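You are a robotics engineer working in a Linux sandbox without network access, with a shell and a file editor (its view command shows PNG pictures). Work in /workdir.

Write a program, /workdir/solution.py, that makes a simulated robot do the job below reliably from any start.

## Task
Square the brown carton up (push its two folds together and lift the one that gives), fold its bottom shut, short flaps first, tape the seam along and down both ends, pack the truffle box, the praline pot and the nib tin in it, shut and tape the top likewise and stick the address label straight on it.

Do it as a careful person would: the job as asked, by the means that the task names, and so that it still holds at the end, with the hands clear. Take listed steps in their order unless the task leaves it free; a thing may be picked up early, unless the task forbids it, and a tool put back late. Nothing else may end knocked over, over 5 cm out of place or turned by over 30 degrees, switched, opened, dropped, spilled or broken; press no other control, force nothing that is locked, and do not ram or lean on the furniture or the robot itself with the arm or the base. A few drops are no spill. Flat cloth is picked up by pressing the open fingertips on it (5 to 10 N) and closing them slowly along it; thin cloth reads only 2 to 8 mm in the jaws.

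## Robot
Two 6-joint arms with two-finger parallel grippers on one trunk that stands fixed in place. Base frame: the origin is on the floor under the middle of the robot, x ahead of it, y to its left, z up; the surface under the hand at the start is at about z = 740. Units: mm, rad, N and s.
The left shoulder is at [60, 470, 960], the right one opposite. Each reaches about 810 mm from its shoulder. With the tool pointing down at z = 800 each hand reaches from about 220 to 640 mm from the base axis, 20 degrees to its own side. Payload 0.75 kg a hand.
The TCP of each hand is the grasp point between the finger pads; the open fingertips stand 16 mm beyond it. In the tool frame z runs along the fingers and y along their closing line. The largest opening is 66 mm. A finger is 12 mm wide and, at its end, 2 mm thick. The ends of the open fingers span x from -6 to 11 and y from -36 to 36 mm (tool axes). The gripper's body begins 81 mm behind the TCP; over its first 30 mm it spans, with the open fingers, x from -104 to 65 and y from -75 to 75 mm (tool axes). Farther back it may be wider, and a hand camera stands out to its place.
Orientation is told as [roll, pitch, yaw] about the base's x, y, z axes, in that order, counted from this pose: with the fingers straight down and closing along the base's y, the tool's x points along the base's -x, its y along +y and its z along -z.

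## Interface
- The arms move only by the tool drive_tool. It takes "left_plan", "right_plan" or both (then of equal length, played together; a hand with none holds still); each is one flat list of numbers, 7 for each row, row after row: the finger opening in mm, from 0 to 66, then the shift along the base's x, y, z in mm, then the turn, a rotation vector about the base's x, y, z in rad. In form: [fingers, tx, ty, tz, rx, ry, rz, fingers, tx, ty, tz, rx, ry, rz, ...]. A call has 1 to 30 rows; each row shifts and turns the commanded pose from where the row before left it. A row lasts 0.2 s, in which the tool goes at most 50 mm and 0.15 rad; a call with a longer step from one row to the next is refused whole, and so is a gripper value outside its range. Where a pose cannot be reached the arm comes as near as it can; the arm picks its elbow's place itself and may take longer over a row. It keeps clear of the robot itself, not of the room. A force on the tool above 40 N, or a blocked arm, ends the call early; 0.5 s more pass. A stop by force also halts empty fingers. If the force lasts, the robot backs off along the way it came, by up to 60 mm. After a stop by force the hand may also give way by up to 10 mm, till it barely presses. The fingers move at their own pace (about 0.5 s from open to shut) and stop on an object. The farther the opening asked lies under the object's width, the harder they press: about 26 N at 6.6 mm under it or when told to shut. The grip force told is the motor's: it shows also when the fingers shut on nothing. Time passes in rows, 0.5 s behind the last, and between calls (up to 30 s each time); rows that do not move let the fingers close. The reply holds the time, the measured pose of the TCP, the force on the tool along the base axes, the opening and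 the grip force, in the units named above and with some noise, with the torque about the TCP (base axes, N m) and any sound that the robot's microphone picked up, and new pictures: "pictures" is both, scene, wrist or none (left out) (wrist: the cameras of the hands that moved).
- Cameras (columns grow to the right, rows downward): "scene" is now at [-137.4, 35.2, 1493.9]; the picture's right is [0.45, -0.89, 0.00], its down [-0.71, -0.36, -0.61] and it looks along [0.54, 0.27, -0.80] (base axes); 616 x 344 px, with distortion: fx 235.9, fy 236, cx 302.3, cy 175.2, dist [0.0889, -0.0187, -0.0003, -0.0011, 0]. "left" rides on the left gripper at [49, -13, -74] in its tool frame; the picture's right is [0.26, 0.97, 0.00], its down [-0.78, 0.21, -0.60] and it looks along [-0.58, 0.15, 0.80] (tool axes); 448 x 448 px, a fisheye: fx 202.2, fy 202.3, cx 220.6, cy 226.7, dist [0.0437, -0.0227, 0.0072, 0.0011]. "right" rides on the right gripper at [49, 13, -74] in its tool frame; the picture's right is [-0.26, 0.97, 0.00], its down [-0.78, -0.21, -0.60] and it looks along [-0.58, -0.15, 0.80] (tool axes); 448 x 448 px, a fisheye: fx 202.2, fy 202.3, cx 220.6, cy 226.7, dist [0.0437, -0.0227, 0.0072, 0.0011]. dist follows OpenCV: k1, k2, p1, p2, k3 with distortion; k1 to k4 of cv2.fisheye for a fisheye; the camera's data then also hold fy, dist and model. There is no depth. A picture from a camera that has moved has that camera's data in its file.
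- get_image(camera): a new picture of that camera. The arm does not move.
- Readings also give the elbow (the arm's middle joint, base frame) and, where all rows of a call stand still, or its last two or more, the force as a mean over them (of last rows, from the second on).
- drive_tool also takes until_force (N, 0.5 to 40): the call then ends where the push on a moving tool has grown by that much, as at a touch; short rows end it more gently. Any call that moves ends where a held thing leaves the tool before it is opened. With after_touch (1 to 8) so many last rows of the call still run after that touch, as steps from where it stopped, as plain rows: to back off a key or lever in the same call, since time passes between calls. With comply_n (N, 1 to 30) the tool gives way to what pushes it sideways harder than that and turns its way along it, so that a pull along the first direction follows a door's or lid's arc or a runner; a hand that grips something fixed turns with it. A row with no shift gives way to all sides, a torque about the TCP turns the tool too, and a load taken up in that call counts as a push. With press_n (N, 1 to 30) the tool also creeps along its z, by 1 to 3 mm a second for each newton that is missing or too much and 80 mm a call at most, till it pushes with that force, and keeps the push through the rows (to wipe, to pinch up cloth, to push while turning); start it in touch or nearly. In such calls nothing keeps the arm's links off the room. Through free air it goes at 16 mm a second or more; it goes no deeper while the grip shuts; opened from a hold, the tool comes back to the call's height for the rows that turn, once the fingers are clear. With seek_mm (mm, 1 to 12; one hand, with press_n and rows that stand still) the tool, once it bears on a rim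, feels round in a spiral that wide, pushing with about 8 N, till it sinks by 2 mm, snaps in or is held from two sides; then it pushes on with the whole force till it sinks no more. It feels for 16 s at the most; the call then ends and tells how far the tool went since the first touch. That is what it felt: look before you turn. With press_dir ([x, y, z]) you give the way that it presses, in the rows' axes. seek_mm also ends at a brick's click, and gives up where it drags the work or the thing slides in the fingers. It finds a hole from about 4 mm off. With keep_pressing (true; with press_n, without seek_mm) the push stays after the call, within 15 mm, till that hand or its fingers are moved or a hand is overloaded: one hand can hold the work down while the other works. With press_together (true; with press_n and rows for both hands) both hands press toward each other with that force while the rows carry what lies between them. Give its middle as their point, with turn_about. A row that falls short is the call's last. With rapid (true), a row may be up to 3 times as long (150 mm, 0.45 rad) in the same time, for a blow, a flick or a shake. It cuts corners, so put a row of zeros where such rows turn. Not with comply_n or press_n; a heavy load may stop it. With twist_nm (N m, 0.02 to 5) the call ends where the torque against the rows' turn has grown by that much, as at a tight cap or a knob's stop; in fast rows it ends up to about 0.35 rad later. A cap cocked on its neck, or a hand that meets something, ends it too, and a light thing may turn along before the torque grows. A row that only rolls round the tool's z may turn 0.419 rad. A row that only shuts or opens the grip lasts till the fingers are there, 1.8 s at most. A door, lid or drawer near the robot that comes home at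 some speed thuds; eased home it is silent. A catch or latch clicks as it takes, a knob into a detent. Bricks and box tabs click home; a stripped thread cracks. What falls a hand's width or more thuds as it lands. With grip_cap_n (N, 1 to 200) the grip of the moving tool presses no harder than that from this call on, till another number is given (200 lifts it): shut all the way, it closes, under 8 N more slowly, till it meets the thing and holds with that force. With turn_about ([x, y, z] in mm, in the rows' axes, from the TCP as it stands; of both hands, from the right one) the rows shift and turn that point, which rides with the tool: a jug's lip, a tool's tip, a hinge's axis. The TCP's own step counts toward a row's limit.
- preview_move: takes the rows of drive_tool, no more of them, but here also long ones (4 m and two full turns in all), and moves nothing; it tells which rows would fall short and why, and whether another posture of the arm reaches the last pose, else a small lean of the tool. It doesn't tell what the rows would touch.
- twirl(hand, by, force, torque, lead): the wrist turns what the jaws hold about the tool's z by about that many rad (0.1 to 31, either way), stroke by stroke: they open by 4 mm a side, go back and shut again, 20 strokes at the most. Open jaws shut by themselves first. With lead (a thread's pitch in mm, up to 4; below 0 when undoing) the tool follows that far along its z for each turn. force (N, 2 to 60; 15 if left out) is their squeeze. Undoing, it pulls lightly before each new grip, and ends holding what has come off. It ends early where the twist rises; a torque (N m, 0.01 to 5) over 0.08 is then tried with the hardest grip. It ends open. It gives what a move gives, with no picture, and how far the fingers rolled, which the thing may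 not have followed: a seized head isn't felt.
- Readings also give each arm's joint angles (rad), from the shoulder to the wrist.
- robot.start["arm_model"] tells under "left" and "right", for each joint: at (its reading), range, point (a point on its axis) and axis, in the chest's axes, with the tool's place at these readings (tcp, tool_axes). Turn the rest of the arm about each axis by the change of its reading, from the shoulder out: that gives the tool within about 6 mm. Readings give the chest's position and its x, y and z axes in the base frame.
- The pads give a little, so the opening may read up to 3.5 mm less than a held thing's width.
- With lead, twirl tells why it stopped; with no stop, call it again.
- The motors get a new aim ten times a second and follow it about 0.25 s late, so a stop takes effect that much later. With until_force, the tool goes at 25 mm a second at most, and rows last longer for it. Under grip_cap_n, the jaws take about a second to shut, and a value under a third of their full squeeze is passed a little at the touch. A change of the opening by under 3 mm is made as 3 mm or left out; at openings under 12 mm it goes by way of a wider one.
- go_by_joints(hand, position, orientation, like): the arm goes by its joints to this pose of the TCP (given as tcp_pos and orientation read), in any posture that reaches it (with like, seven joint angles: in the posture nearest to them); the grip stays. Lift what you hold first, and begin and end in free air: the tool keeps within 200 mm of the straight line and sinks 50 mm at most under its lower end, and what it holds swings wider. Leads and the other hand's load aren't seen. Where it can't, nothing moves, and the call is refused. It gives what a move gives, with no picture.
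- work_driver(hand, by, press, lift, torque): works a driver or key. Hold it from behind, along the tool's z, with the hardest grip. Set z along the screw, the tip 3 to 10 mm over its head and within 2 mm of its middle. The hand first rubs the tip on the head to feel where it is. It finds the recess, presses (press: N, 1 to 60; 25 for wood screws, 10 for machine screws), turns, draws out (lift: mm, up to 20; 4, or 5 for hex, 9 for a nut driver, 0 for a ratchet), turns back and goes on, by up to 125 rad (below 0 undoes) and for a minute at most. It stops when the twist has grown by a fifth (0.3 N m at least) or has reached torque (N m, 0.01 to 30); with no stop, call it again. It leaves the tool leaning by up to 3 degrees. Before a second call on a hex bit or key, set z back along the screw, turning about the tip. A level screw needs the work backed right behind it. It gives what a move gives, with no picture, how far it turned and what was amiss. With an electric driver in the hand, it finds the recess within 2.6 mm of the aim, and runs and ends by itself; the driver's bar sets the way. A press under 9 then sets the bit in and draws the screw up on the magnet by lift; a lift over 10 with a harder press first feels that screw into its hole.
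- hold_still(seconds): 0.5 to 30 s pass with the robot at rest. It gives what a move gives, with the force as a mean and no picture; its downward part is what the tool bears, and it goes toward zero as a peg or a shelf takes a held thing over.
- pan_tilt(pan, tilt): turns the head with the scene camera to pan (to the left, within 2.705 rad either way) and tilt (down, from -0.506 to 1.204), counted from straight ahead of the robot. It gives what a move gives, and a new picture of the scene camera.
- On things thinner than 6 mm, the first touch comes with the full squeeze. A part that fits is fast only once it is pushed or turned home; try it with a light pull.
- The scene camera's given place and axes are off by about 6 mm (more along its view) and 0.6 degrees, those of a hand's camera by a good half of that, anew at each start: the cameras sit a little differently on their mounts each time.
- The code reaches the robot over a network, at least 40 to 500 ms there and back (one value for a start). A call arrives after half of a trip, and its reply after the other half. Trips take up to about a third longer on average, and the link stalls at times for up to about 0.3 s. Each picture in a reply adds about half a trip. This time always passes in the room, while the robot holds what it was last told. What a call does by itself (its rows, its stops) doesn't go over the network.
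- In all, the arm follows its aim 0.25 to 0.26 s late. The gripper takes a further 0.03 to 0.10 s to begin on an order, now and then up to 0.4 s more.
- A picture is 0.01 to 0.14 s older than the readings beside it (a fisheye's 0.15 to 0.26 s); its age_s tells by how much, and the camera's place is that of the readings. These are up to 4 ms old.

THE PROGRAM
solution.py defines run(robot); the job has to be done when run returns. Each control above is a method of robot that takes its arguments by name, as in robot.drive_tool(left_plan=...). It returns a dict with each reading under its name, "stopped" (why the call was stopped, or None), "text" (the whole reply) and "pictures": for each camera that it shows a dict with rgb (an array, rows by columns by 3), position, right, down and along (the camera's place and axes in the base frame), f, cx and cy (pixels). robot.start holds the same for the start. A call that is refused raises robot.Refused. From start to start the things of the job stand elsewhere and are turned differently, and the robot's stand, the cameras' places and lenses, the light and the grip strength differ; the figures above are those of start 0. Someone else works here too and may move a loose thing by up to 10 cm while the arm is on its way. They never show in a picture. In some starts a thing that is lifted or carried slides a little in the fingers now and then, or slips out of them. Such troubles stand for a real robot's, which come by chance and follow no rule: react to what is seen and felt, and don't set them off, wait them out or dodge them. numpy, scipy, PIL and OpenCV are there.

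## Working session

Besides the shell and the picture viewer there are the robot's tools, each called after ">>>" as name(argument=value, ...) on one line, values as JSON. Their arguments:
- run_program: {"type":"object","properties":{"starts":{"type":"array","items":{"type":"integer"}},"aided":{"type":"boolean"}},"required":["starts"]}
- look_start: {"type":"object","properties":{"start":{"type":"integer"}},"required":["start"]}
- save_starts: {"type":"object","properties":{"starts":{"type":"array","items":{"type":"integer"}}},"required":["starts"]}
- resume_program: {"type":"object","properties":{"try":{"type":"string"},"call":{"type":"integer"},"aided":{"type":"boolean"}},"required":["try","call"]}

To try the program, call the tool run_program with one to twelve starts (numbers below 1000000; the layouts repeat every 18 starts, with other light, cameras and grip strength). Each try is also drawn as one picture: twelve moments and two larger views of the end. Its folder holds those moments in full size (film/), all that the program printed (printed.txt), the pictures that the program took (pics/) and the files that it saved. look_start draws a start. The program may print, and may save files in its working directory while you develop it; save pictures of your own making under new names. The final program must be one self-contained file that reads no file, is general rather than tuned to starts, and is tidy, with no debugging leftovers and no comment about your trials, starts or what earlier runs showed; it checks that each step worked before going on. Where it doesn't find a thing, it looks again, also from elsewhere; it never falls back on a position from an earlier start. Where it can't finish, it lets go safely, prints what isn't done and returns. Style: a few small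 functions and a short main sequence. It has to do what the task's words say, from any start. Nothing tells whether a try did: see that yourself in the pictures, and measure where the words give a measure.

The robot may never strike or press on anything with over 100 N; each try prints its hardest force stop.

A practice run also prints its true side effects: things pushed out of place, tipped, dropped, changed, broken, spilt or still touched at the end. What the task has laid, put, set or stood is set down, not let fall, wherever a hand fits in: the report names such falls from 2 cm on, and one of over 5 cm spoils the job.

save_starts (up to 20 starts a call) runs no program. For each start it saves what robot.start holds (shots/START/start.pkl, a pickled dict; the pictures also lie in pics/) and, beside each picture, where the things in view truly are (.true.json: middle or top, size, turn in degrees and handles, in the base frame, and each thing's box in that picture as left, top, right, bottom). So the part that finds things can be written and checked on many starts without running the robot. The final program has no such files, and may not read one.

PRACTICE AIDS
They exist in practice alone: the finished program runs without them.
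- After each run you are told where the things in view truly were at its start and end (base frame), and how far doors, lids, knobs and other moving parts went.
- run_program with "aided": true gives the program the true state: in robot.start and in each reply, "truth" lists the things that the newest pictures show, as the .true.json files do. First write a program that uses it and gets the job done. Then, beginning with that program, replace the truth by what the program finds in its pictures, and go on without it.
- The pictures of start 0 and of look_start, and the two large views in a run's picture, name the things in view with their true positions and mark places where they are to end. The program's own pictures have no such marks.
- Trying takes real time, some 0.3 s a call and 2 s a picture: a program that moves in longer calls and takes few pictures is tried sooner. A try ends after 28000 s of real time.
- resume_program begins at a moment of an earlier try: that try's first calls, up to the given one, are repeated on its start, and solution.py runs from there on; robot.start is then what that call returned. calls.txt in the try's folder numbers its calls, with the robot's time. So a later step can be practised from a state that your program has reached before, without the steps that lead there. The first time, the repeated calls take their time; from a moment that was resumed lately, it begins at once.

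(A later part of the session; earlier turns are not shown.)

>>> run_program(starts=[0], aided=true)

```text
start 0: the program ran to its end; ended at 23 s after 10 calls; force stops 0; side effects: none; picture: runs/003_start0/film.png
truly, at the start (base frame, mm): truffle box middle [578.0, 88.0, 757.0], turned 3.0 degrees; brown carton inside top [438.0, -55.0, 818.0], turned -90.0 degrees; praline pot middle [405.0, 134.0, 773.0], turned 6.0 degrees; nib tin middle [380.0, 346.0, 776.0], turned 5.0 degrees; address label middle [615.0, 200.0, 815.0], turned -90.0 degrees; brown carton left bottom flap middle [398.0, -20.0, 748.0], turned to 0.0 degrees (shut 90.0, open 0.0); brown carton front bottom flap middle [394.0, -55.0, 742.0], turned to 0.0 degrees (shut 90.0, open 0.0); brown carton back bottom flap middle [394.0, -205.0, 751.0], turned to 0.0 degrees (shut 90.0, open 0.0); brown carton left wall middle [480.0, -20.0, 748.0], turned to 2.0 degrees (shut 90.0, open 0.0); brown carton back wall middle [480.0, -205.0, 751.0], turned to 178.0 degrees (shut 90.0, open 0.0); brown carton left top flap middle [562.0, -20.0, 748.0], turned to 0.0 degrees (shut 90.0, open 0.0); brown carton front top flap middle [566.0, -55.0, 742.0], turned to 0.0 degrees (shut 90.0, open 0.0)
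truly, at the end (base frame, mm): brown carton middle [480.0, -55.0, 742.0], turned -90.0 degrees; truffle box middle [578.0, 88.0, 757.0], turned 3.0 degrees; brown carton inside top [438.0, -55.0, 818.0], turned -90.0 degrees; praline pot middle [405.0, 134.0, 773.0], turned 6.0 degrees; nib tin middle [380.0, 346.0, 776.0], turned 5.0 degrees; address label middle [615.0, 200.0, 815.0], turned -90.0 degrees; brown carton back bottom flap middle [394.0, -205.0, 751.0], turned to 0.0 degrees (shut 90.0, open 0.0); brown carton back wall middle [480.0, -205.0, 751.0], turned to 178.0 degrees (shut 90.0, open 0.0); brown carton front bottom flap middle [394.0, -55.0, 742.0], turned to 0.0 degrees (shut 90.0, open 0.0); brown carton left bottom flap middle [398.0, -20.0, 748.0], turned to 0.0 degrees (shut 90.0, open 0.0); brown carton back top flap middle [566.0, -205.0, 751.0], turned to 0.0 degrees (shut 90.0, open 0.0); brown carton left wall middle [480.0, -20.0, 748.0], turned to 2.0 degrees (shut 90.0, open 0.0); red tape gun middle [504.0, -466.0, 769.0], turned 10.0 degrees; brown carton front top flap middle [566.0, -55.0, 742.0], turned to 0.0 degrees (shut 90.0, open 0.0); brown carton left top flap middle [562.0, -20.0, 748.0], turned to 0.0 degrees (shut 90.0, open 0.0); label feeder middle [641.0, 200.0, 777.0], turned -90.0 degrees
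truly, parts that move: brown carton left bottom flap turns from 90 (shut) to 0 (open) degrees: 0 at the start, 0 to 0 on the way, 0 at the end; brown carton front bottom flap turns from 90 (shut) to 0 (open) degrees: 0 at the start, 0 to 0 on the way, 0 at the end; brown carton back bottom flap turns from 90 (shut) to 0 (open) degrees: 0 at the start, 0 to 0 on the way, 0 at the end; brown carton left wall turns from 90 (shut) to 0 (open) degrees: 2 at the start, 2 to 2 on the way, 2 at the end; brown carton back wall turns from 90 (shut) to 0 (open) degrees: 178 at the start, 178 to 178 on the way, 178 at the end; brown carton left top flap turns from 90 (shut) to 0 (open) degrees: 0 at the start, 0 to 0 on the way, 0 at the end; brown carton front top flap turns from 90 (shut) to 0 (open) degrees: 0 at the start, 0 to 0 on the way, 0 at the end; brown carton back top flap turns from 90 (shut) to 0 (open) degrees: 0 at the start, 0 to 0 on the way, 0 at the end
818.0], 'size': [208.0, 138.0], 'yaw': -90.0}
{'name': 'praline pot', 'centre': [405.0, 134.0, 773.0], 'size': [54.0, 54.0, 67.0], 'yaw': 6.0, 'tilt': 0, 'foot_top_z': [740.0, 807.0]}
{'name': 'nib tin', 'centre': [380.0, 346.0, 776.0], 'size': [56.0, 56.0, 72.0], 'yaw': 5.0, 'tilt': 0, 'foot_top_z': [740.0, 812.0]}
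{'name': 'address label', 'centre': [615.0, 200.0, 815.0], 'size': [76.0, 114.0, 0.0], 'yaw': -90.0, 'tilt': 0, 'foot_top_z': [814.0, 816.0]}
{'name': 'brown carton back bottom flap', 'centre': [394.0, -205.0, 751.0], 'handles': [[364.0, -241.0, 751.0]], 'moves': 'turns', 'axis': [0.0, -1.0, 0.0], 'pivot': [432.0, -205.0, 751.0], 'now': 0.0, 'shut_open': [90.0, 0.0]}
{'name': 'brown carton back wall', 'centre': [480.0, -205.0, 751.0], 'moves': 'turns', 'axis': [-1.0, 0.0, 0.0], 'pivot': [480.0, -315.0, 749.0], 'now': 178.0, 'shut_open': [90.0, 0.0]}
{'name': 'brown carton front bottom flap', 'centre': [394.0, -55.0, 742.0], 'handles': [[364.0, -19.0, 742.0]], 'moves': 'turns', 'axis': [0.0, 1.0, 0.0], 'pivot': [432.0, -55.0, 742.0], 'now': 0.0, 'shut_open': [90.0, 0.0]}
{'name': 'brown carton left bottom flap', 'centre': [398.0, -20.0, 748.0], 'handles': [[368.0, -44.0, 749.0]], 'moves': 'turns', 'axis': [0.0, -1.0, 0.03], 'pivot': [436.0, -20.0, 748.0], 'now': 0.0, 'shut_open': [90.0, 0.0]}
{'name': 'brown carton back top flap', 'centre': [566.0, -205.0, 751.0], 'handles': [[596.0, -205.0, 751.0]], 'moves': 'turns', 'axis': [0.0, 1.0, 0.0], 'pivot': [528.0, -205.0, 751.0], 'now': 0.0, 'shut_open': [90.0, 0.0]}
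{'name': 'brown carton left wall', 'centre': [480.0, -20.0, 748.0], 'moves': 'turns', 'axis': [-1.0, 0.0, 0.0], 'pivot': [480.0, -95.0, 749.0], 'now': 2.0, 'shut_open': [90.0, 0.0]}
{'name': 'red tape gun', 'centre': [504.0, -466.0, 769.0], 'size': [307.0, 125.0, 58.0], 'yaw': 10.0, 'tilt': 0, 'foot_top_z': [740.0, 798.0], 'handles': [[415.0, -499.0, 769.0]]}
{'name': 'brown carton front top flap', 'centre': [566.0, -55.0, 742.0], 'handles': [[596.0, -55.0, 742.0]], 'moves': 'turns', 'axis': [0.0, -1.0, 0.0], 'pivot': [528.0, -55.0, 742.0], 'now': 0.0, 'shut_open': [90.0, 0.0]}
{'name': 'brown carton left top flap', 'centre': [562.0, -20.0, 748.0], 'handles': [[592.0, -20.0, 748.0]], 'moves': 'turns', 'axis': [0.0, 1.0, -0.03], 'pivot': [524.0, -20.0, 748.0], 'now': 0.0, 'shut_open': [90.0, 0.0]}
{'name': 'label feeder', 'centre': [641.0, 200.0, 777.0], 'size': [120.0, 118.0, 75.0], 'yaw': -90.0, 'tilt': 0, 'foot_top_z': [740.0, 815.0]}
```

```bash
cd /workdir/runs/003_start0; ls . pics; grep -v "^{'name" printed.txt | cut -c1-260; cat calls.txt | cut -c1-200
```

```text
.:
calls.txt
film
film.png
pics
printed.txt
solution.py

pics:
000_left.json
000_left.png
000_right.json
000_right.png
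000_scene.json
000_scene.png
001_left.json
001_left.png
001_right.json
001_right.png
001_scene.json
001_scene.png
002_left.json
002_left.png
002_right.json
002_right.png
003_left.json
003_left.png
003_right.json
003_right.png
004_left.json
004_left.png
004_right.json
004_right.png
005_left.json
005_left.png
005_right.json
005_right.png
005_scene.json
005_scene.png
006_right.json
006_right.png
007_right.json
007_right.png
008_right.json
008_right.png
010_right.json
010_right.png
010_scene.json
010_scene.png
011_scene.json
011_scene.png
dict_keys(['stopped', 'text', 'time_s', 'left_tcp_pos', 'left_orientation', 'left_ft_force', 'left_moment', 'left_width', 'left_finger_force', 'left_joint angles', 'left_elbow', 'right_tcp_pos', 'right_orientation', 'right_ft_force', 'right_moment', 'right_wid
left t 2.3 cmd [560 200 900] err [-31.7   0.8  20.6] [-0.2 -2.2  0.4] F [-2.4, 2.1, 1.0] w 66.0 q [0.476, 1.059, 0.0, 0.314, 0.136, 1.997, 0.525]
right t 2.3 cmd [ 600 -100 1000] err [-24.   -2.2  -5.3] [-0.3  3.   0.4] F [-4.4, -2.5, -0.7] w 66.0 q [0.709, 0.955, 0.0, 0.312, -0.288, 1.527, 0.661]
time_s: 2.3
left_tcp_pos: [528.3, 200.8, 920.6]
left_orientation: [-0.003, 0.261, 0.007]
left_ft_force: [-2.4, 2.1, 1.0]
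left_moment: [0.0, -0.19, 0.04]
left_width: 66.0
left_finger_force: 0.1
left_joint angles: [0.476, 1.059, 0.0, 0.314, 0.136, 1.997, 0.525]
left_elbow: [318.3, 337.0, 1055.1]
left hand out of reach, approached as far as the arm can: row 8 (row 8: the arm is stretched; short by 36.0 mm and 0.035 rad)
right_tcp_pos: [576.0, -102.2, 994.7]
right_orientation: [-0.005, -0.448, 0.01]
right_ft_force: [-4.4, -2.5, -0.7]
right_moment: [-0.07, 0.18, -0.01]
right_width: 66.0
right_finger_force: 0.0
right_joint angles: [0.709, 0.955, 0.0, 0.312, -0.288, 1.527, 0.661]
right_elbow: [271.9, -288.0, 1085.1]
right hand out of reach, approached as far as the arm can: row 8 (row 8: the arm is stretched; short by 22.0 mm and 0.035 rad)
left joints allow a turn about the tool's z of: [3.491, -2.443]
right joints allow a turn about the tool's z of: [2.269, -3.665]
chest position: [0.1, -0.1, 960.0]
chest axes: [[1.0, 0.0, 0.0], [0.0, 1.0, 0.0], [0.0, 0.0, 1.0]]
head pan, tilt: [0.468, 0.92]
left t 3.6 cmd [520 200 850] err [-12.9   1.8  34.7] [ 0.6 20.6  0.3] F [9.7, -5.4, -1.3] w 66.0 q [0.532, 0.707, 0.0, 1.084, 0.021, 1.41, 0.531]
right t 3.6 cmd [ 680 -100  950] err [-82.3  -1.   32.4] [ 0.1 10.7  0.7] F [-1.4, -2.3, 0.8] w 66.0 q [0.696, 1.025, 0.0, 0.236, -0.314, 1.475, 0.649]
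left t 4.5 cmd [480 300 850] err [ 21.4 -78.9  37.2] [ 7.4 19.  27.4] F [10.6, -6.0, 0.1] w 66.0 q [0.508, 0.642, 0.0, 1.192, 0.016, 1.358, 0.387]
right t 4.5 cmd [680 -30 900] err [-81.6 -66.6  76.7] [ 0.3 10.4  0.7] F [0.8, -0.1, 0.1] w 66.0 q [0.702, 1.047, 0.0, 0.213, -0.318, 1.47, 0.656]
left t 5.8 cmd [600 320 850] err [-35.8 -89.3  48.7] [ 9.8  2.7 44.5] F [-8.3, 3.9, 0.1] w 66.0 q [0.469, 1.089, 0.0, 0.318, -0.077, 1.894, 0.03]
right t 5.8 cmd [ 680 -150  900] err [-81.2 -17.9  64.6] [-0.3 11.3  0.4] F [11.7, 8.5, 1.2] w 66.0 q [0.599, 0.688, 0.0, 0.93, -0.307, 1.117, 0.668]
left t 8.6 cmd [ 350  300 1000] err [-31.9 -89.1  46.2] [ 2.4  9.9 44.4] F [7.1, -5.5, 1.7] w 66.0 q [0.716, 0.094, 0.0, 1.511, 0.133, 1.649, 1.494]
right t 8.6 cmd [ 450 -480  900] err [-78.8 -19.3  81.6] [ 1.2 10.4 -0.8] F [3.7, -0.1, -1.0] w 66.0 q [-0.079, 0.325, 0.0, 1.546, -0.026, 1.953, -0.072]
right t 10.3 cmd [ 560 -480  850] err [-85.  -20.6  83. ] [ 1.1 10.1 -0.7] F [-10.4, 0.2, -0.5] w 66.0 q [-0.065, 0.74, 0.0, 1.009, -0.021, 2.072, -0.063]
right t 13.3 cmd [ 560 -560  850] err [-83.1 -17.9  78.1] [-7.8  6.4 -0.1] F [8.3, -2.0, -1.2] w 66.0 q [-0.183, 0.361, 0.0, 1.531, -0.159, 1.339, -1.339]
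right t 17.9 cmd [ 560 -400  850] err [-83.2 -20.1  77.2] [ 8.9  4.  -0.2] F [3.8, 0.0, -1.4] w 66.0 q [0.045, 0.314, 0.0, 1.606, 0.164, 1.29, 1.197]
right t 20.7 cmd [ 420 -200  900] err [-83.2 -20.2  84.2] [ 0.7  9.7 -0.8] F [-5.1, -2.8, -1.3] w 66.0 q [0.592, 0.314, 0.0, 1.475, 0.274, 1.737, 0.595]
1 2.3 s drive_tool
2 3.6 s drive_tool
3 4.5 s drive_tool
4 5.8 s drive_tool
5 8.6 s drive_tool
6 10.3 s drive_tool
7 13.3 s drive_tool
8 17.9 s drive_tool
9 20.7 s drive_tool
10 22.5 s pan_tilt
```

```bash
cd /workdir; cat > dev/mont.py <<'EOF'
import sys,cv2,numpy as np
# mont.py out cols scale files...
out,cols,sc=sys.argv[1],int(sys.argv[2]),float(sys.argv[3])
ims=[]
for f in sys.argv[4:]:
    im=cv2.imread(f); im=cv2.resize(im,None,fx=sc,fy=sc,interpolation=cv2.INTER_CUBIC if sc>1 else cv2.INTER_AREA)
    cv2.putText(im,f.split('/')[-1][:-4],(3,14),0,0.5,(0,255,255),1); ims.append(im)
H=max(i.shape[0] for i in ims);W=max(i.shape[1] for i in ims)
ims=[cv2.copyMakeBorder(i,0,H-i.shape[0],0,W-i.shape[1],0) for i in ims]
while len(ims)%cols: ims.append(np.zeros_like(ims[0]))
cv2.imwrite(out,np.vstack([np.hstack(ims[i:i+cols]) for i in range(0,len(ims),cols)]))
EOF
cd runs/003_start0/pics; python3 ../../../dev/mont.py /tmp/m.png 4 1 001_right.png 004_right.png 005_right.png 006_right.png 007_right.png 008_right.png 001_left.png 004_left.png
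```

```text
(no output)
```

View /tmp/m.png

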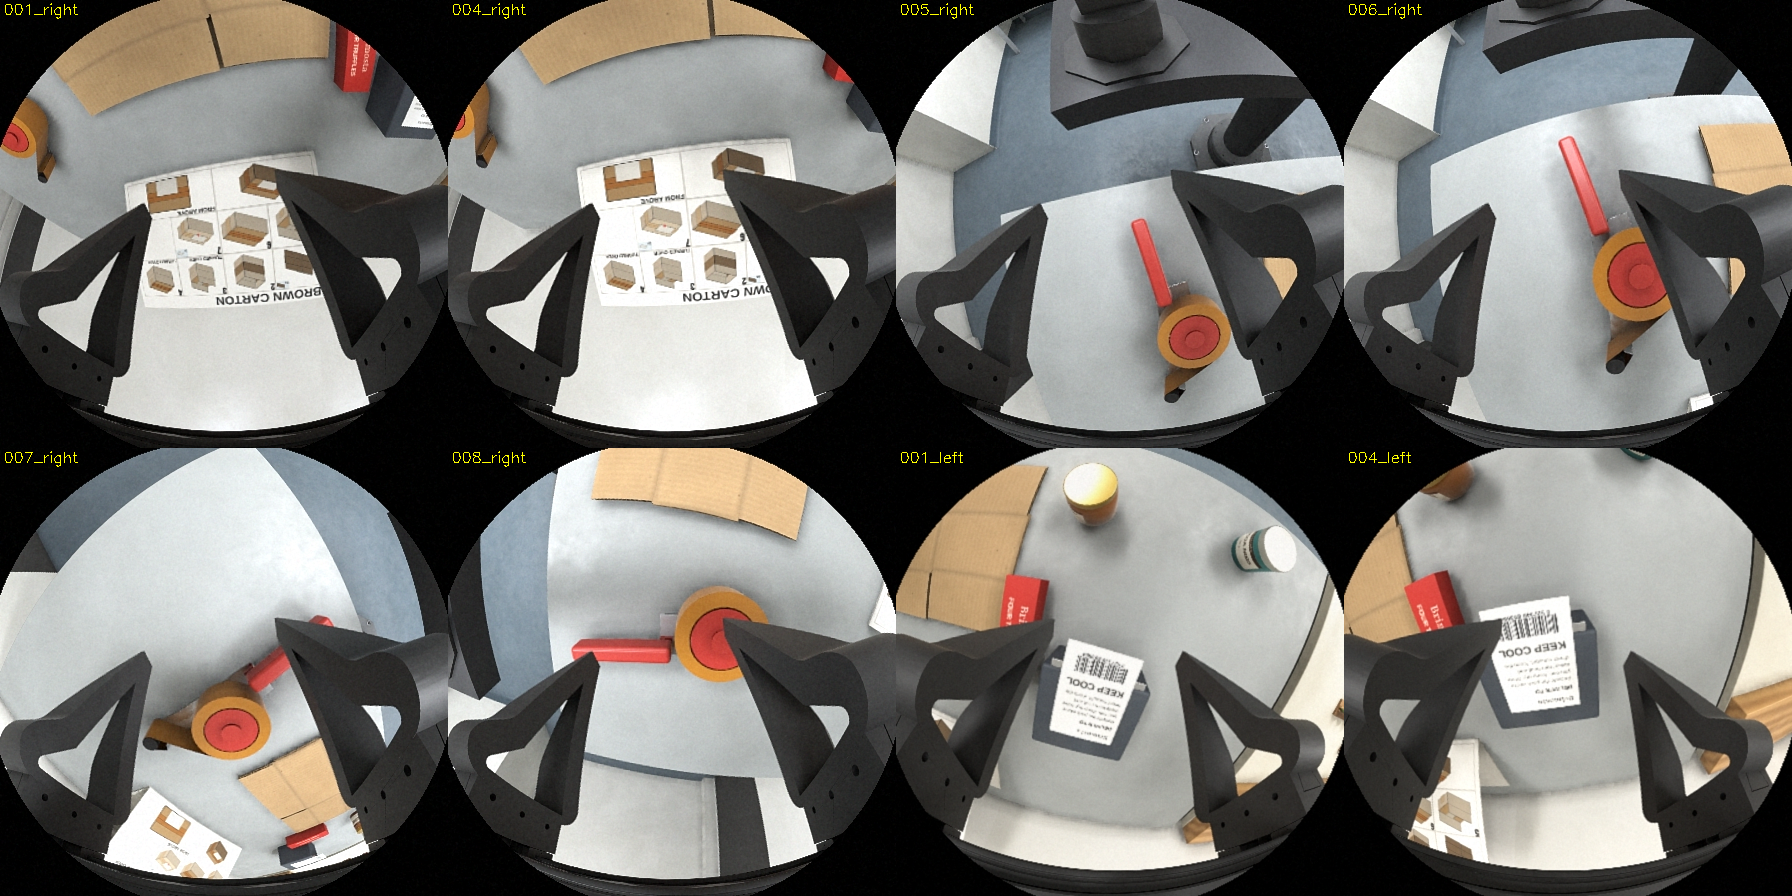

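View /workdir/runs/003_start0/film.png

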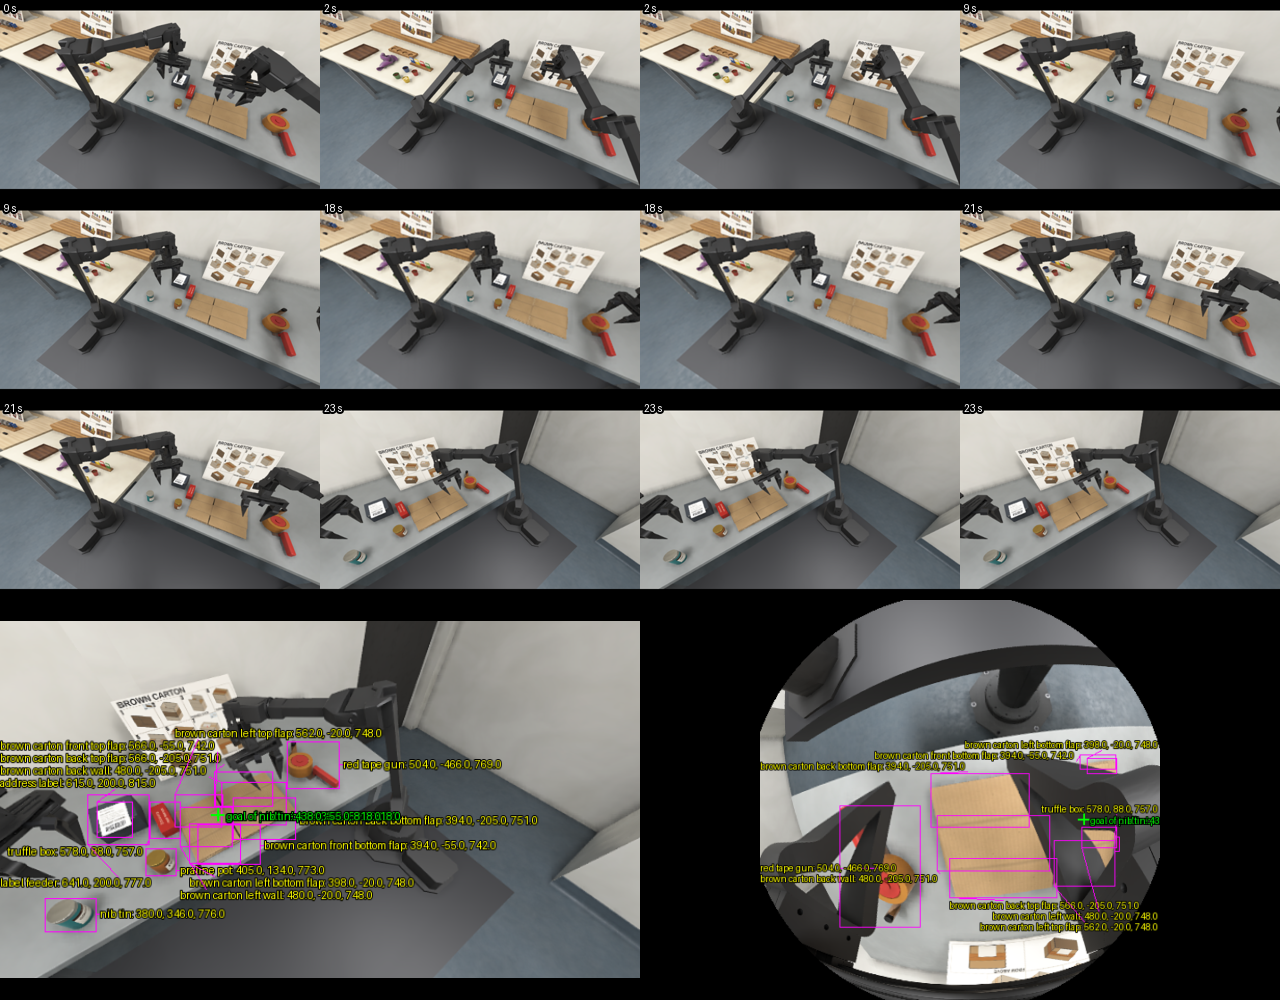

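```bash
cd /workdir; cat > dev/lib0.py <<'EOF'
import numpy as np, cv2, json, pickle
from scipy.spatial.transform import Rotation as Rot
R0=np.diag([-1.,1,-1])
A=lambda *v:np.array(v,float)
def rv(v): return Rot.from_rotvec(v).as_matrix()
def lg(R): return Rot.from_matrix(R).as_rotvec()
def Rx(a): return rv([a,0,0])
def Ry(a): return rv([0,a,0])
def Rz(a): return rv([0,0,a])
def rpy(r,p,y): return Rot.from_euler('xyz',[r,p,y]).as_matrix()@R0
def to_rpy(R): return Rot.from_matrix(R@R0).as_euler('xyz')
def unit(v): v=np.array(v,float); return v/np.linalg.norm(v)
def frame(z,y=None,x=None):
    z=unit(z)
    if y is None: y=np.cross(z,x)
    y=np.array(y,float);y=unit(y-z*(y@z))
    return np.c_[np.cross(y,z),y,z]
SG={'left':-1,'right':1}
UP,BEND,FORE,HAND=305.9,0.1961,300.,200.
LO=A(-3.054,-1.815,0.25,-3.054,-1.832,-3.054);HI=A(3.054,1.2217,3.106,3.054,2.199,3.054)
def sh(h): return A(60,-470*SG[h],960)
def fk(h,q):
    s=SG[h];B=Rz(s*q[0])
    e=sh(h)+B@Ry(q[1]+BEND)@A(0,0,UP); F=B@Ry(q[1]+q[2]); w=e+F@A(0,0,FORE)
    R=F@Rz(s*q[3])@Ry(q[4])@Rz(s*q[5])
    return w+R[:,2]*HAND,R,e,w
def wrap(a): return (a+np.pi)%(2*np.pi)-np.pi
def ik(h,p,R):
    s=SG[h];w=np.array(p,float)-R[:,2]*HAND-sh(h);d=np.linalg.norm(w)
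    if d>UP+FORE: return []
    az=np.arctan2(w[1],w[0]);el=np.arccos(w[2]/d)
    q2=el-np.arccos((UP**2+d*d-FORE**2)/(2*UP*d))-BEND
    q3=np.pi-np.arccos((UP**2+FORE**2-d*d)/(2*UP*FORE))+BEND
    M=(Rz(az)@Ry(q2+q3)).T@R
    a,b,c=np.arctan2(M[1,2],M[0,2]),np.arccos(np.clip(M[2,2],-1,1)),np.arctan2(M[2,1],-M[2,0])
    return [A(s*az,q2,q3,s*a,b,s*c),A(s*az,q2,q3,wrap(s*a+np.pi),-b,wrap(s*c+np.pi))]
def margin(q): return float(np.min(np.minimum(q-LO,HI-q)))
def qof(r,h): return np.delete(np.array(r[h+'_joint angles'],float),2)
class Bot:
    def __init__(s,robot):
        s.r=robot; s.last=robot.start; s.log=[robot.start]
        s.cmd={h:s.pose(h) for h in('left','right')}
        s.w={h:float(robot.start[h+'_width']) for h in('left','right')}
    def pose(s,h):
        return np.array(s.last[h+'_tcp_pos'],float),rpy(*s.last[h+'_orientation'])
    def keep(s,r):
        s.last=r; s.log.append(r); return r
    def save(s): pickle.dump([dict(r) for r in s.log],open('log.pkl','wb'))
    def jgo(s,h,p,R,k=0):
        q=ik(h,p,R)[k]
        s.keep(s.r.go_by_joints(hand=h,position=list(map(float,p)),orientation=list(map(float,to_rpy(R))),like=list(map(float,np.insert(q,2,0)))))
        s.cmd[h]=(np.array(p,float),R); s.say(h)
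    def say(s,h):
        p,R=s.pose(h);t=s.cmd[h]
        print(len(s.log)-1,h,'t',s.last['time_s'],'cmd',np.round(t[0]),'err',np.round(p-t[0],1),np.round(np.degrees(lg(R@t[1].T)),1),'F',s.last[h+'_ft_force'],'w',s.last[h+'_width'],'q',np.round(qof(s.last,h),2))
    def go(s,v=45,wr=0.14,hold=0,**kw):
        tg={h:kw.pop(h) for h in('left','right') if h in kw}
        n=1;d={}
        for h,t in tg.items():
            p0,Ra=s.cmd[h]
            dp=np.array(t[0],float)-p0; dr=lg(t[1]@Ra.T)
            if len(t)>2: s.w[h]=t[2]
            d[h]=(dp,dr); n=max(n,int(np.ceil(max(np.linalg.norm(dp)/v,np.linalg.norm(dr)/wr))))
        rows={h:[[s.w[h],*(d[h][0]/n),*(d[h][1]/n)]]*n+[[s.w[h]]+[0]*6]*hold for h in tg}
        N=n+hold
        for i in range(0,N,30):
            k=dict(kw)
            if i+30<N: k.pop('pictures',None)
            s.keep(s.r.drive_tool(**{h+'_plan':[float(x) for r in rows[h][i:i+30] for x in r] for h in tg},**k))
            for l in s.last['text'].split('\n'):
                if ': ' not in l[:24] and 'joints allow' not in l or 'sound' in l or 'heard' in l: print('   >>',l)
            if s.last['stopped']: print('STOP',s.last['stopped']);break
        for h,t in tg.items():
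            s.cmd[h]=(np.array(t[0],float),t[1]); s.say(h)
            if s.last['stopped'] or 'out of reach' in s.last['text']: s.cmd[h]=s.pose(h)
        return s.last
EOF
cat > /tmp/t.py <<'EOF'
import sys; sys.path.insert(0,'/workdir/dev')
from lib0 import *
for i in range(0,18,4):
  s=pickle.load(open(f'/workdir/shots/{i}/start.pkl','rb'))
  for h in SG:
    p,R,e,w=fk(h,qof(s,h)); R2=rpy(*s[h+'_orientation'])
    print(np.round(p-s[h+'_tcp_pos'],1),np.round(lg(R@R2.T),4),np.round(ik(h,s[h+'_tcp_pos'],R2)[0]-qof(s,h),3))
for p,R in [([720,-130,900],frame([1,.4,0],x=[0,0,1])),([720,-150,850],frame([1,.4,-0.1],x=[0,0,1])),([700,-230,900],frame([1,.2,0],x=[0,0,1]))]:
    print([(np.round(q,2),margin(q)) for q in ik('right',p,R)])
EOF
python3 /tmp/t.py
```

```text
[-0.   0.2  0.1] [-0.0003  0.001   0.0011] [ 0.001  0.     0.    -0.001 -0.001 -0.   ]
[-0.3  0.   0. ] [ 0.0001 -0.0008  0.0005] [-0.001  0.001 -0.001  0.001  0.001 -0.   ]
[0.1 0.1 0.2] [-0.0021  0.0011 -0.0009] [ 0.001  0.001 -0.001 -0.002  0.001  0.002]
[-0.3 -0.   0.3] [0.0002 0.0007 0.0012] [-0.     0.     0.001 -0.001 -0.001  0.001]
[ 0.1 -0.2 -0.4] [ 0.0005 -0.0004 -0.0019] [-0.001 -0.001 -0.     0.001  0.001  0.001]
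[-0.   0.  -0.2] [0.0003 0.0008 0.0009] [ 0.    -0.    -0.    -0.001  0.     0.001]
[-0.  -0.1 -0.4] [ 0.0008  0.0001 -0.0008] [-0.001 -0.    -0.001  0.001  0.001  0.   ]
[-0.2  0.1  0. ] [ 0.0008  0.0017 -0.0001] [ 0.    -0.     0.    -0.002 -0.001  0.   ]
[-0.  -0.1 -0.2] [-0.0018 -0.0002  0.0001] [ 0.     0.001 -0.002 -0.001  0.002  0.   ]
[-0.1  0.2  0.1] [0.001  0.0008 0.0007] [ 0.    -0.     0.    -0.001  0.     0.001]
[(array([ 0.51,  1.04,  1.09, -2.9 ,  0.57, -0.2 ]), 0.1542867079321497), (array([ 0.51,  1.04,  1.09,  0.24, -0.57,  2.94]), 0.11685992587620886)]
[(array([ 0.48,  1.09,  1.12, -2.96,  0.55, -0.15]), 0.0987872517574595), (array([ 0.48,  1.09,  1.12,  0.19, -0.55,  2.99]), 0.0628308593738427)]
[(array([ 0.42,  0.88,  1.45, -2.82,  0.78, -0.23]), 0.23770259622894763), (array([ 0.42,  0.88,  1.45,  0.33, -0.78,  2.91]), 0.14707543820632507)]
```

```bash
cd /workdir; cat dev/lib0.py > solution.py; cat >> solution.py <<'EOF'
def run(robot):
    b=Bot(robot)
    b.jgo('right',[620,-150,1000],frame([1,.45,0],x=[0,0,1]))
    b.go(right=([700,-130,980],frame([1,.45,0],x=[0,0,1])),pictures='wrist',hold=2)
    b.go(right=([720,-130,900],frame([1,.4,0.1],x=[0,0,1])),pictures='wrist',hold=2)
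    b.go(right=([760,-200,900],frame([1,.3,0.1],x=[0,0,1])),pictures='wrist',hold=2)
    b.go(right=([715,-50,900],frame([1,.6,0.1],x=[0,0,1])),pictures='wrist',hold=2)
    b.go(right=([600,-200,1000],frame([1,.4,0],x=[0,0,1])))
    b.jgo('right',[500,-450,950],rpy(0,0,0))
    for p,R in [([600,-450,835],rpy(0,0.25,0)),([470,-470,830],rpy(0,0.5,0)),([470,-470,900],rpy(0,0,1.57)),([470,-490,830],rpy(0,0.5,1.57)),([620,-470,830],rpy(0,0,1.57)),([620,-470,800],rpy(0,-0.2,1.57)),([620,-470,900],rpy(0,0,0)),([480,-430,830],rpy(0,0,-1.57)),([480,-400,800],rpy(0,-0.2,-1.57)),([600,-400,830],rpy(0,0,-1.57)),([620,-390,790],rpy(0,-0.2,-1.57))]:
        b.go(right=(p,R),pictures='wrist',hold=2)
    b.save()
EOF
```

```text
(no output)
```

>>> run_program(starts=[0], aided=true)

```text
start 0: the program ran to its end; ended at 38 s after 18 calls; force stops 0; side effects: order gun is still touched; picture: runs/004_start0/film.png
truly, at the start (base frame, mm): truffle box middle [578.0, 88.0, 757.0], turned 3.0 degrees; brown carton inside top [438.0, -55.0, 818.0], turned -90.0 degrees; praline pot middle [405.0, 134.0, 773.0], turned 6.0 degrees; nib tin middle [380.0, 346.0, 776.0], turned 5.0 degrees; address label middle [615.0, 200.0, 815.0], turned -90.0 degrees; brown carton left bottom flap middle [398.0, -20.0, 748.0], turned to 0.0 degrees (shut 90.0, open 0.0); brown carton front bottom flap middle [394.0, -55.0, 742.0], turned to 0.0 degrees (shut 90.0, open 0.0); brown carton back bottom flap middle [394.0, -205.0, 751.0], turned to 0.0 degrees (shut 90.0, open 0.0); brown carton left wall middle [480.0, -20.0, 748.0], turned to 2.0 degrees (shut 90.0, open 0.0); brown carton back wall middle [480.0, -205.0, 751.0], turned to 178.0 degrees (shut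 90.0, open 0.0); brown carton left top flap middle [562.0, -20.0, 748.0], turned to 0.0 degrees (shut 90.0, open 0.0); brown carton front top flap middle [566.0, -55.0, 742.0], turned to 0.0 degrees (shut 90.0, open 0.0)
truly, at the end (base frame, mm): truffle box middle [578.0, 88.0, 757.0], turned 3.0 degrees; brown carton inside top [435.0, -56.0, 819.0], turned -91.0 degrees; praline pot middle [405.0, 134.0, 773.0], turned 6.0 degrees; nib tin middle [380.0, 346.0, 776.0], turned 5.0 degrees; address label middle [615.0, 200.0, 815.0], turned -90.0 degrees; red tape gun middle [558.0, -416.0, 772.0], turned -19.0 degrees; brown carton right top flap middle [556.0, -243.0, 744.0], turned to -0.4 degrees (shut 90.0, open 0.0); brown carton back top flap middle [561.0, -208.0, 751.0], turned to 0.8 degrees (shut 90.0, open 0.0); brown carton back wall middle [474.0, -207.0, 751.0], turned to 178.0 degrees (shut 90.0, open 0.0); brown carton back bottom flap middle [388.0, -205.0, 751.0], turned to 0.0 degrees (shut 90.0, open 0.0); brown carton front top flap middle [563.0, -58.0, 742.0], turned to 0.1 degrees (shut 90.0, open 0.0); leaflet middle [889.0, -160.0, 873.0], turned -90.0 degrees; brown carton left top flap middle [560.0, -23.0, 749.0], turned to 0.0 degrees (shut 90.0, open 0.0); brown carton left wall middle [478.0, -22.0, 748.0], turned to 2.0 degrees (shut 90.0, open 0.0); brown carton left bottom flap middle [395.0, -20.0, 748.0], turned to 0.0 degrees (shut 90.0, open 0.0); brown carton front bottom flap middle [391.0, -55.0, 742.0], turned to 0.1 degrees (shut 90.0, open 0.0)
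truly, parts that move: brown carton left bottom flap turns from 90 (shut) to 0 (open) degrees: 0 at the start, 0 to 0 on the way, 0 at the end; brown carton front bottom flap turns from 90 (shut) to 0 (open) degrees: 0 at the start, 0 to 0.1 on the way, 0.1 at the end; brown carton back bottom flap turns from 90 (shut) to 0 (open) degrees: 0 at the start, 0 to 0 on the way, 0 at the end; brown carton left wall turns from 90 (shut) to 0 (open) degrees: 2 at the start, 2 to 2 on the way, 2 at the end; brown carton back wall turns from 90 (shut) to 0 (open) degrees: 178 at the start, 178 to 178 on the way, 178 at the end; brown carton left top flap turns from 90 (shut) to 0 (open) degrees: 0 at the start, 0 to 0 on the way, 0 at the end; brown carton front top flap turns from 90 (shut) to 0 (open) degrees: 0 at the start, 0 to 0.1 on the way, 0.1 at the end; brown carton back top flap turns from 90 (shut) to 0 (open) degrees: 0 at the start, 0 to 0.8 on the way, 0.8 at the end
1.26 -2.95  0.5  -0.17]
3 right t 6.8 cmd [ 720. -130.  900.] err [ -5.4  -0.9 -13.2] [-0.8  1.5  0.2] F [-8.0, -4.5, 4.1] w 66.0 q [ 0.51  1.09  1.09 -2.94  0.69 -0.17]
4 right t 8.2 cmd [ 760. -200.  900.] err [ -3.7  -3.6 -12.2] [-0.6  1.3 -0.1] F [-9.6, -3.4, 3.4] w 66.0 q [ 0.39  1.12  1.03 -2.97  0.66 -0.15]
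   >> right hand out of reach, approached as far as the arm can: row 4 (row 4: joint 2, 4 at its end (1 is at the shoulder); short by 16.0 mm and 0.017 rad)
5 right t 9.7 cmd [715. -50. 900.] err [  0.8 -13.1 -12.9] [-0.7  1.4 -1.4] F [-10.8, -5.1, 3.6] w 66.0 q [ 0.57  1.23  0.8  -3.03  0.51 -0.1 ]
6 right t 11.3 cmd [ 600. -200. 1000.] err [ 6.4  0.3 -7. ] [-0.5  0.4  0.3] F [6.0, 3.6, -3.7] w 66.0 q [ 0.5   0.48  1.84 -2.98  0.75 -0.13]
7 right t 15.3 cmd [ 500. -450.  950.] err [ -4.    0.9 -17.5] [-0.4  2.5  0.2] F [1.1, 0.2, -3.2] w 66.0 q [ 0.05  0.35  1.52 -0.    1.31  0.05]
8 right t 17.1 cmd [ 600. -450.  835.] err [-3.4  0.6 -7.6] [-0.1  1.2  0.1] F [-13.7, -1.0, 0.5] w 66.0 q [0.04 1.07 0.6  0.01 1.74 0.03]
9 right t 18.7 cmd [ 470. -470.  830.] err [ -5.8   1.7 -14.4] [0.2 2.1 0.1] F [9.6, 0.2, -4.1] w 66.0 q [ 0.    0.75  1.35  0.    1.57 -0.  ]
10 right t 22.1 cmd [ 470. -470.  900.] err [ -2.7   0.  -12.7] [-0.2  1.8  0.1] F [8.2, 0.9, -1.2] w 66.0 q [ 0.    0.31  1.75 -0.    1.12 -1.57]
11 right t 23.9 cmd [ 470. -490.  830.] err [-2.3 -0.9 -5.1] [ 0.2  0.6 -0.1] F [-2.4, -1.1, 2.2] w 66.0 q [ 0.18  0.48  1.81 -0.57  1.04 -1.05]
12 right t 25.7 cmd [ 620. -470.  830.] err [-4.4 -0.2 -9.2] [-0.1  1.1 -0.1] F [-9.8, -0.2, 1.3] w 66.0 q [ 0.    0.89  0.96 -0.    1.31 -1.57]
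13 right t 27.1 cmd [ 620. -470.  800.] err [ 0.7  0.1 12. ] [-0.2 -0.1 -0.7] F [-5.1, -0.2, 22.7] w 66.0 q [-0.07  0.92  0.95  0.2   1.29 -1.69]
14 right t 30.5 cmd [ 620. -470.  900.] err [ -3.9  -1.9 -14.4] [ 0.2  1.7 -0. ] F [-7.0, -0.2, -1.9] w 66.0 q [-0.    0.84  0.83  0.    1.5  -0.  ]
15 right t 33.9 cmd [ 480. -430.  830.] err [ -5.4  -2.7 -14.8] [-0.2  1.9  0.2] F [7.7, -0.5, -3.5] w 66.0 q [0.09 0.47 1.78 0.   0.93 1.66]
16 right t 35.3 cmd [ 480. -400.  800.] err [ 1.6 -3.5  6.3] [-0.2 -0.9 -1.1] F [-9.6, -3.4, 19.0] w 65.0 q [ 0.25  0.52  1.74 -0.25  0.94  1.99]
17 right t 36.9 cmd [ 600. -400.  830.] err [-5.8 -0.1 -8.4] [-0.3  1.   0.1] F [-7.0, -1.4, 0.4] w 66.0 q [ 0.13  0.82  1.09 -0.    1.25  1.7 ]
18 right t 38.3 cmd [ 620. -390.  790.] err [-1.6  1.3 15.8] [-0.2 -0.2  2.1] F [-10.4, -1.1, 23.5] w 66.0 q [ 0.22  0.96  0.88 -0.21  1.34  1.8 ]
```

```bash
cd /workdir/runs/004_start0/pics; ls *.png | tr '\n' ' '; cat > /workdir/dev/cam.py <<'EOF'
import numpy as np,cv2,json
def load(f):
    c=json.load(open(f[:-4]+'.json')); c['rgb']=cv2.imread(f)[:,:,::-1].copy(); return c
def axes(c): return np.c_[c['right'],c['down'],c['along']]
def proj_cam(c,P):
    d=np.array(c['dist'],float)
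    if c['model']=='fisheye':
        r=np.hypot(P[...,0],P[...,1])+1e-9;t=np.arctan2(r,P[...,2]);t2=t*t
        k=t*(1+t2*(d[0]+t2*(d[1]+t2*(d[2]+t2*d[3]))))/r
        x,y=P[...,0]*k,P[...,1]*k
    else:
        a,b=P[...,0]/P[...,2],P[...,1]/P[...,2];r2=a*a+b*b;k=1+r2*(d[0]+r2*(d[1]+r2*d[4]))
        x=a*k+2*d[2]*a*b+d[3]*(r2+2*a*a);y=b*k+d[2]*(r2+2*b*b)+2*d[3]*a*b
    return np.stack([c['f']*x+c['cx'],c['fy']*y+c['cy']],-1)
def proj(c,P): return proj_cam(c,(np.array(P,float)-c['position'])@axes(c))
def ray_cam(c,uv):
    uv=np.array(uv,float);d=np.array(c['dist'],float)
    x,y=(uv[...,0]-c['cx'])/c['f'],(uv[...,1]-c['cy'])/c['fy']
    if c['model']=='fisheye':
        r=np.hypot(x,y)+1e-9;t=r.copy()
        for _ in range(10): t2=t*t;t=r/(1+t2*(d[0]+t2*(d[1]+t2*(d[2]+t2*d[3]))))
        return np.stack([np.sin(t)*x/r,np.sin(t)*y/r,np.cos(t)],-1)
    a,b=x.copy(),y.copy()
    for _ in range(20):
        r2=a*a+b*b;k=1+r2*(d[0]+r2*(d[1]+r2*d[4]))
        a,b=(x-2*d[2]*a*b-d[3]*(r2+2*a*a))/k,(y-d[2]*(r2+2*b*b)-2*d[3]*a*b)/k
    v=np.stack([a,b,np.ones_like(a)],-1);return v/np.linalg.norm(v,axis=-1,keepdims=True)
def ray(c,uv): return ray_cam(c,uv)@axes(c).T
def onz(c,uv,z):
    v=ray(c,uv);p=np.array(c['position']);return p+v*((z-p[2])/v[...,2])[...,None]
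def rect(c,o,u,v,W,H,s=1.):
    i,j=np.meshgrid((np.arange(int(W*s))/s-W/2),(np.arange(int(H*s))/s-H/2))
    m=proj(c,np.array(o,float)+i[...,None]*np.array(u,float)+j[...,None]*np.array(v,float)).astype(np.float32)
    return cv2.remap(c['rgb'],m[...,0],m[...,1],cv2.INTER_CUBIC)
EOF
python3 -c "
import sys; sys.path.insert(0,'/workdir/dev')
from cam import *
ims=[rect(load(f'{n:03d}_right.png'),[889,-160,873],[0,-1,0],[-.3,0,-.954],400,320,2.2) for n in (2,3,4,5)]
cv2.imwrite('/tmp/m.png',np.vstack([np.hstack(ims[:2]),np.hstack(ims[2:])])[:,:,::-1])
"; python3 /workdir/dev/mont.py /tmp/m2.png 4 1 008_right.png 009_right.png 011_right.png 012_right.png 013_right.png 015_right.png 017_right.png 018_right.png
```

```text
000_left.png 000_right.png 000_scene.png 002_right.png 004_right.png 005_right.png 006_right.png 010_right.png 012_right.png 013_right.png 014_right.png 016_right.png 017_right.png 018_right.png 020_right.png 021_right.png 022_right.png 024_right.png Traceback (most recent call last):
  File "<string>", line 4, in <module>
    ims=[rect(load(f'{n:03d}_right.png'),[889,-160,873],[0,-1,0],[-.3,0,-.954],400,320,2.2) for n in (2,3,4,5)]
              ~~~~^^^^^^^^^^^^^^^^^^^^^^
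  File "/workdir/dev/cam.py", line 3, in load
    c=json.load(open(f[:-4]+'.json')); c['rgb']=cv2.imread(f)[:,:,::-1].copy(); return c
                ~~~~^^^^^^^^^^^^^^^^
FileNotFoundError: [Errno 2] No such file or directory: '003_right.json'
[ WARN:0@0.005] global loadsave.cpp:275 findDecoder imread_('008_right.png'): can't open/read file: check file path/integrity
Traceback (most recent call last):
  File "/workdir/dev/mont.py", line 6, in <module>
    im=cv2.imread(f); im=cv2.resize(im,None,fx=sc,fy=sc,interpolation=cv2.INTER_CUBIC if sc>1 else cv2.INTER_AREA)
                         ~~~~~~~~~~^^^^^^^^^^^^^^^^^^^^^^^^^^^^^^^^^^^^^^^^^^^^^^^^^^^^^^^^^^^^^^^^^^^^^^^^^^^^^^^
cv2.error: OpenCV(4.12.0) /io/opencv/modules/imgproc/src/resize.cpp:4208: error: (-215:Assertion failed) !ssize.empty() in function 'resize'
```

View /tmp/m.png

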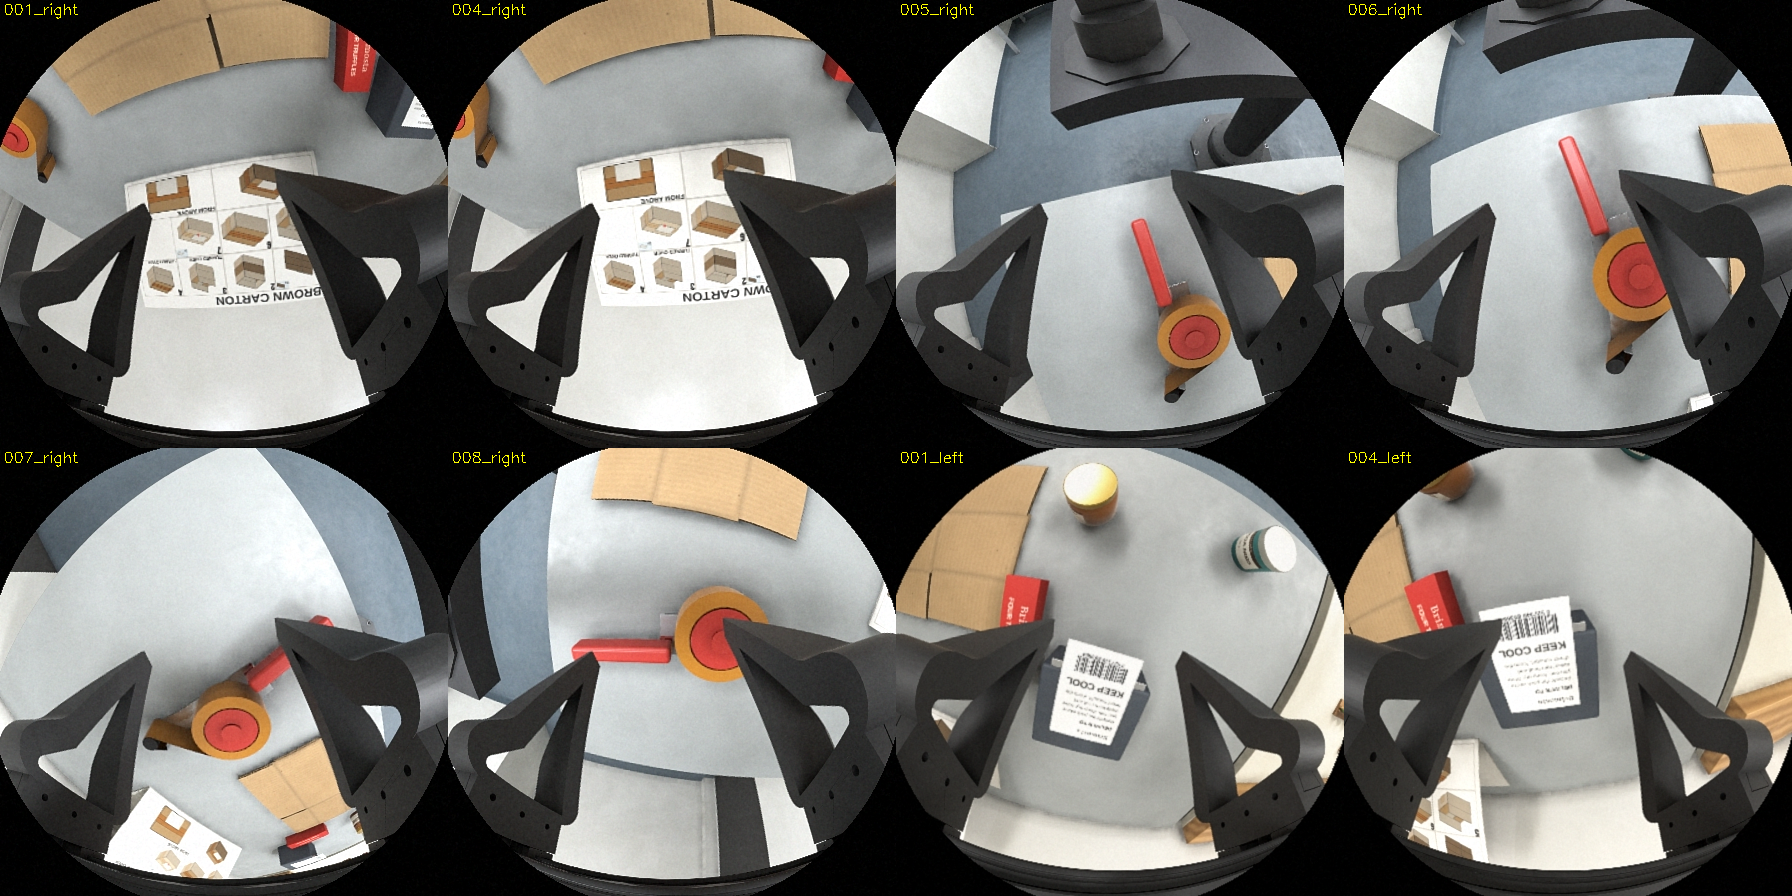

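```bash
cd /workdir/runs/004_start0/pics; python3 -c "
import sys; sys.path.insert(0,'/workdir/dev')
from cam import *
ims=[rect(load(f'{n:03d}_right.png'),[880,-150,873],[0,-1,0],[-.3,0,-.954],400,320,1.9) for n in (2,4,5,6)]
cv2.imwrite('/tmp/m.png',np.vstack([np.hstack(ims[:2]),np.hstack(ims[2:])])[:,:,::-1])
"; python3 /workdir/dev/mont.py /tmp/m2.png 3 1.3 010_right.png 012_right.png 014_right.png 016_right.png 020_right.png 022_right.png
```

```text
(no output)
```

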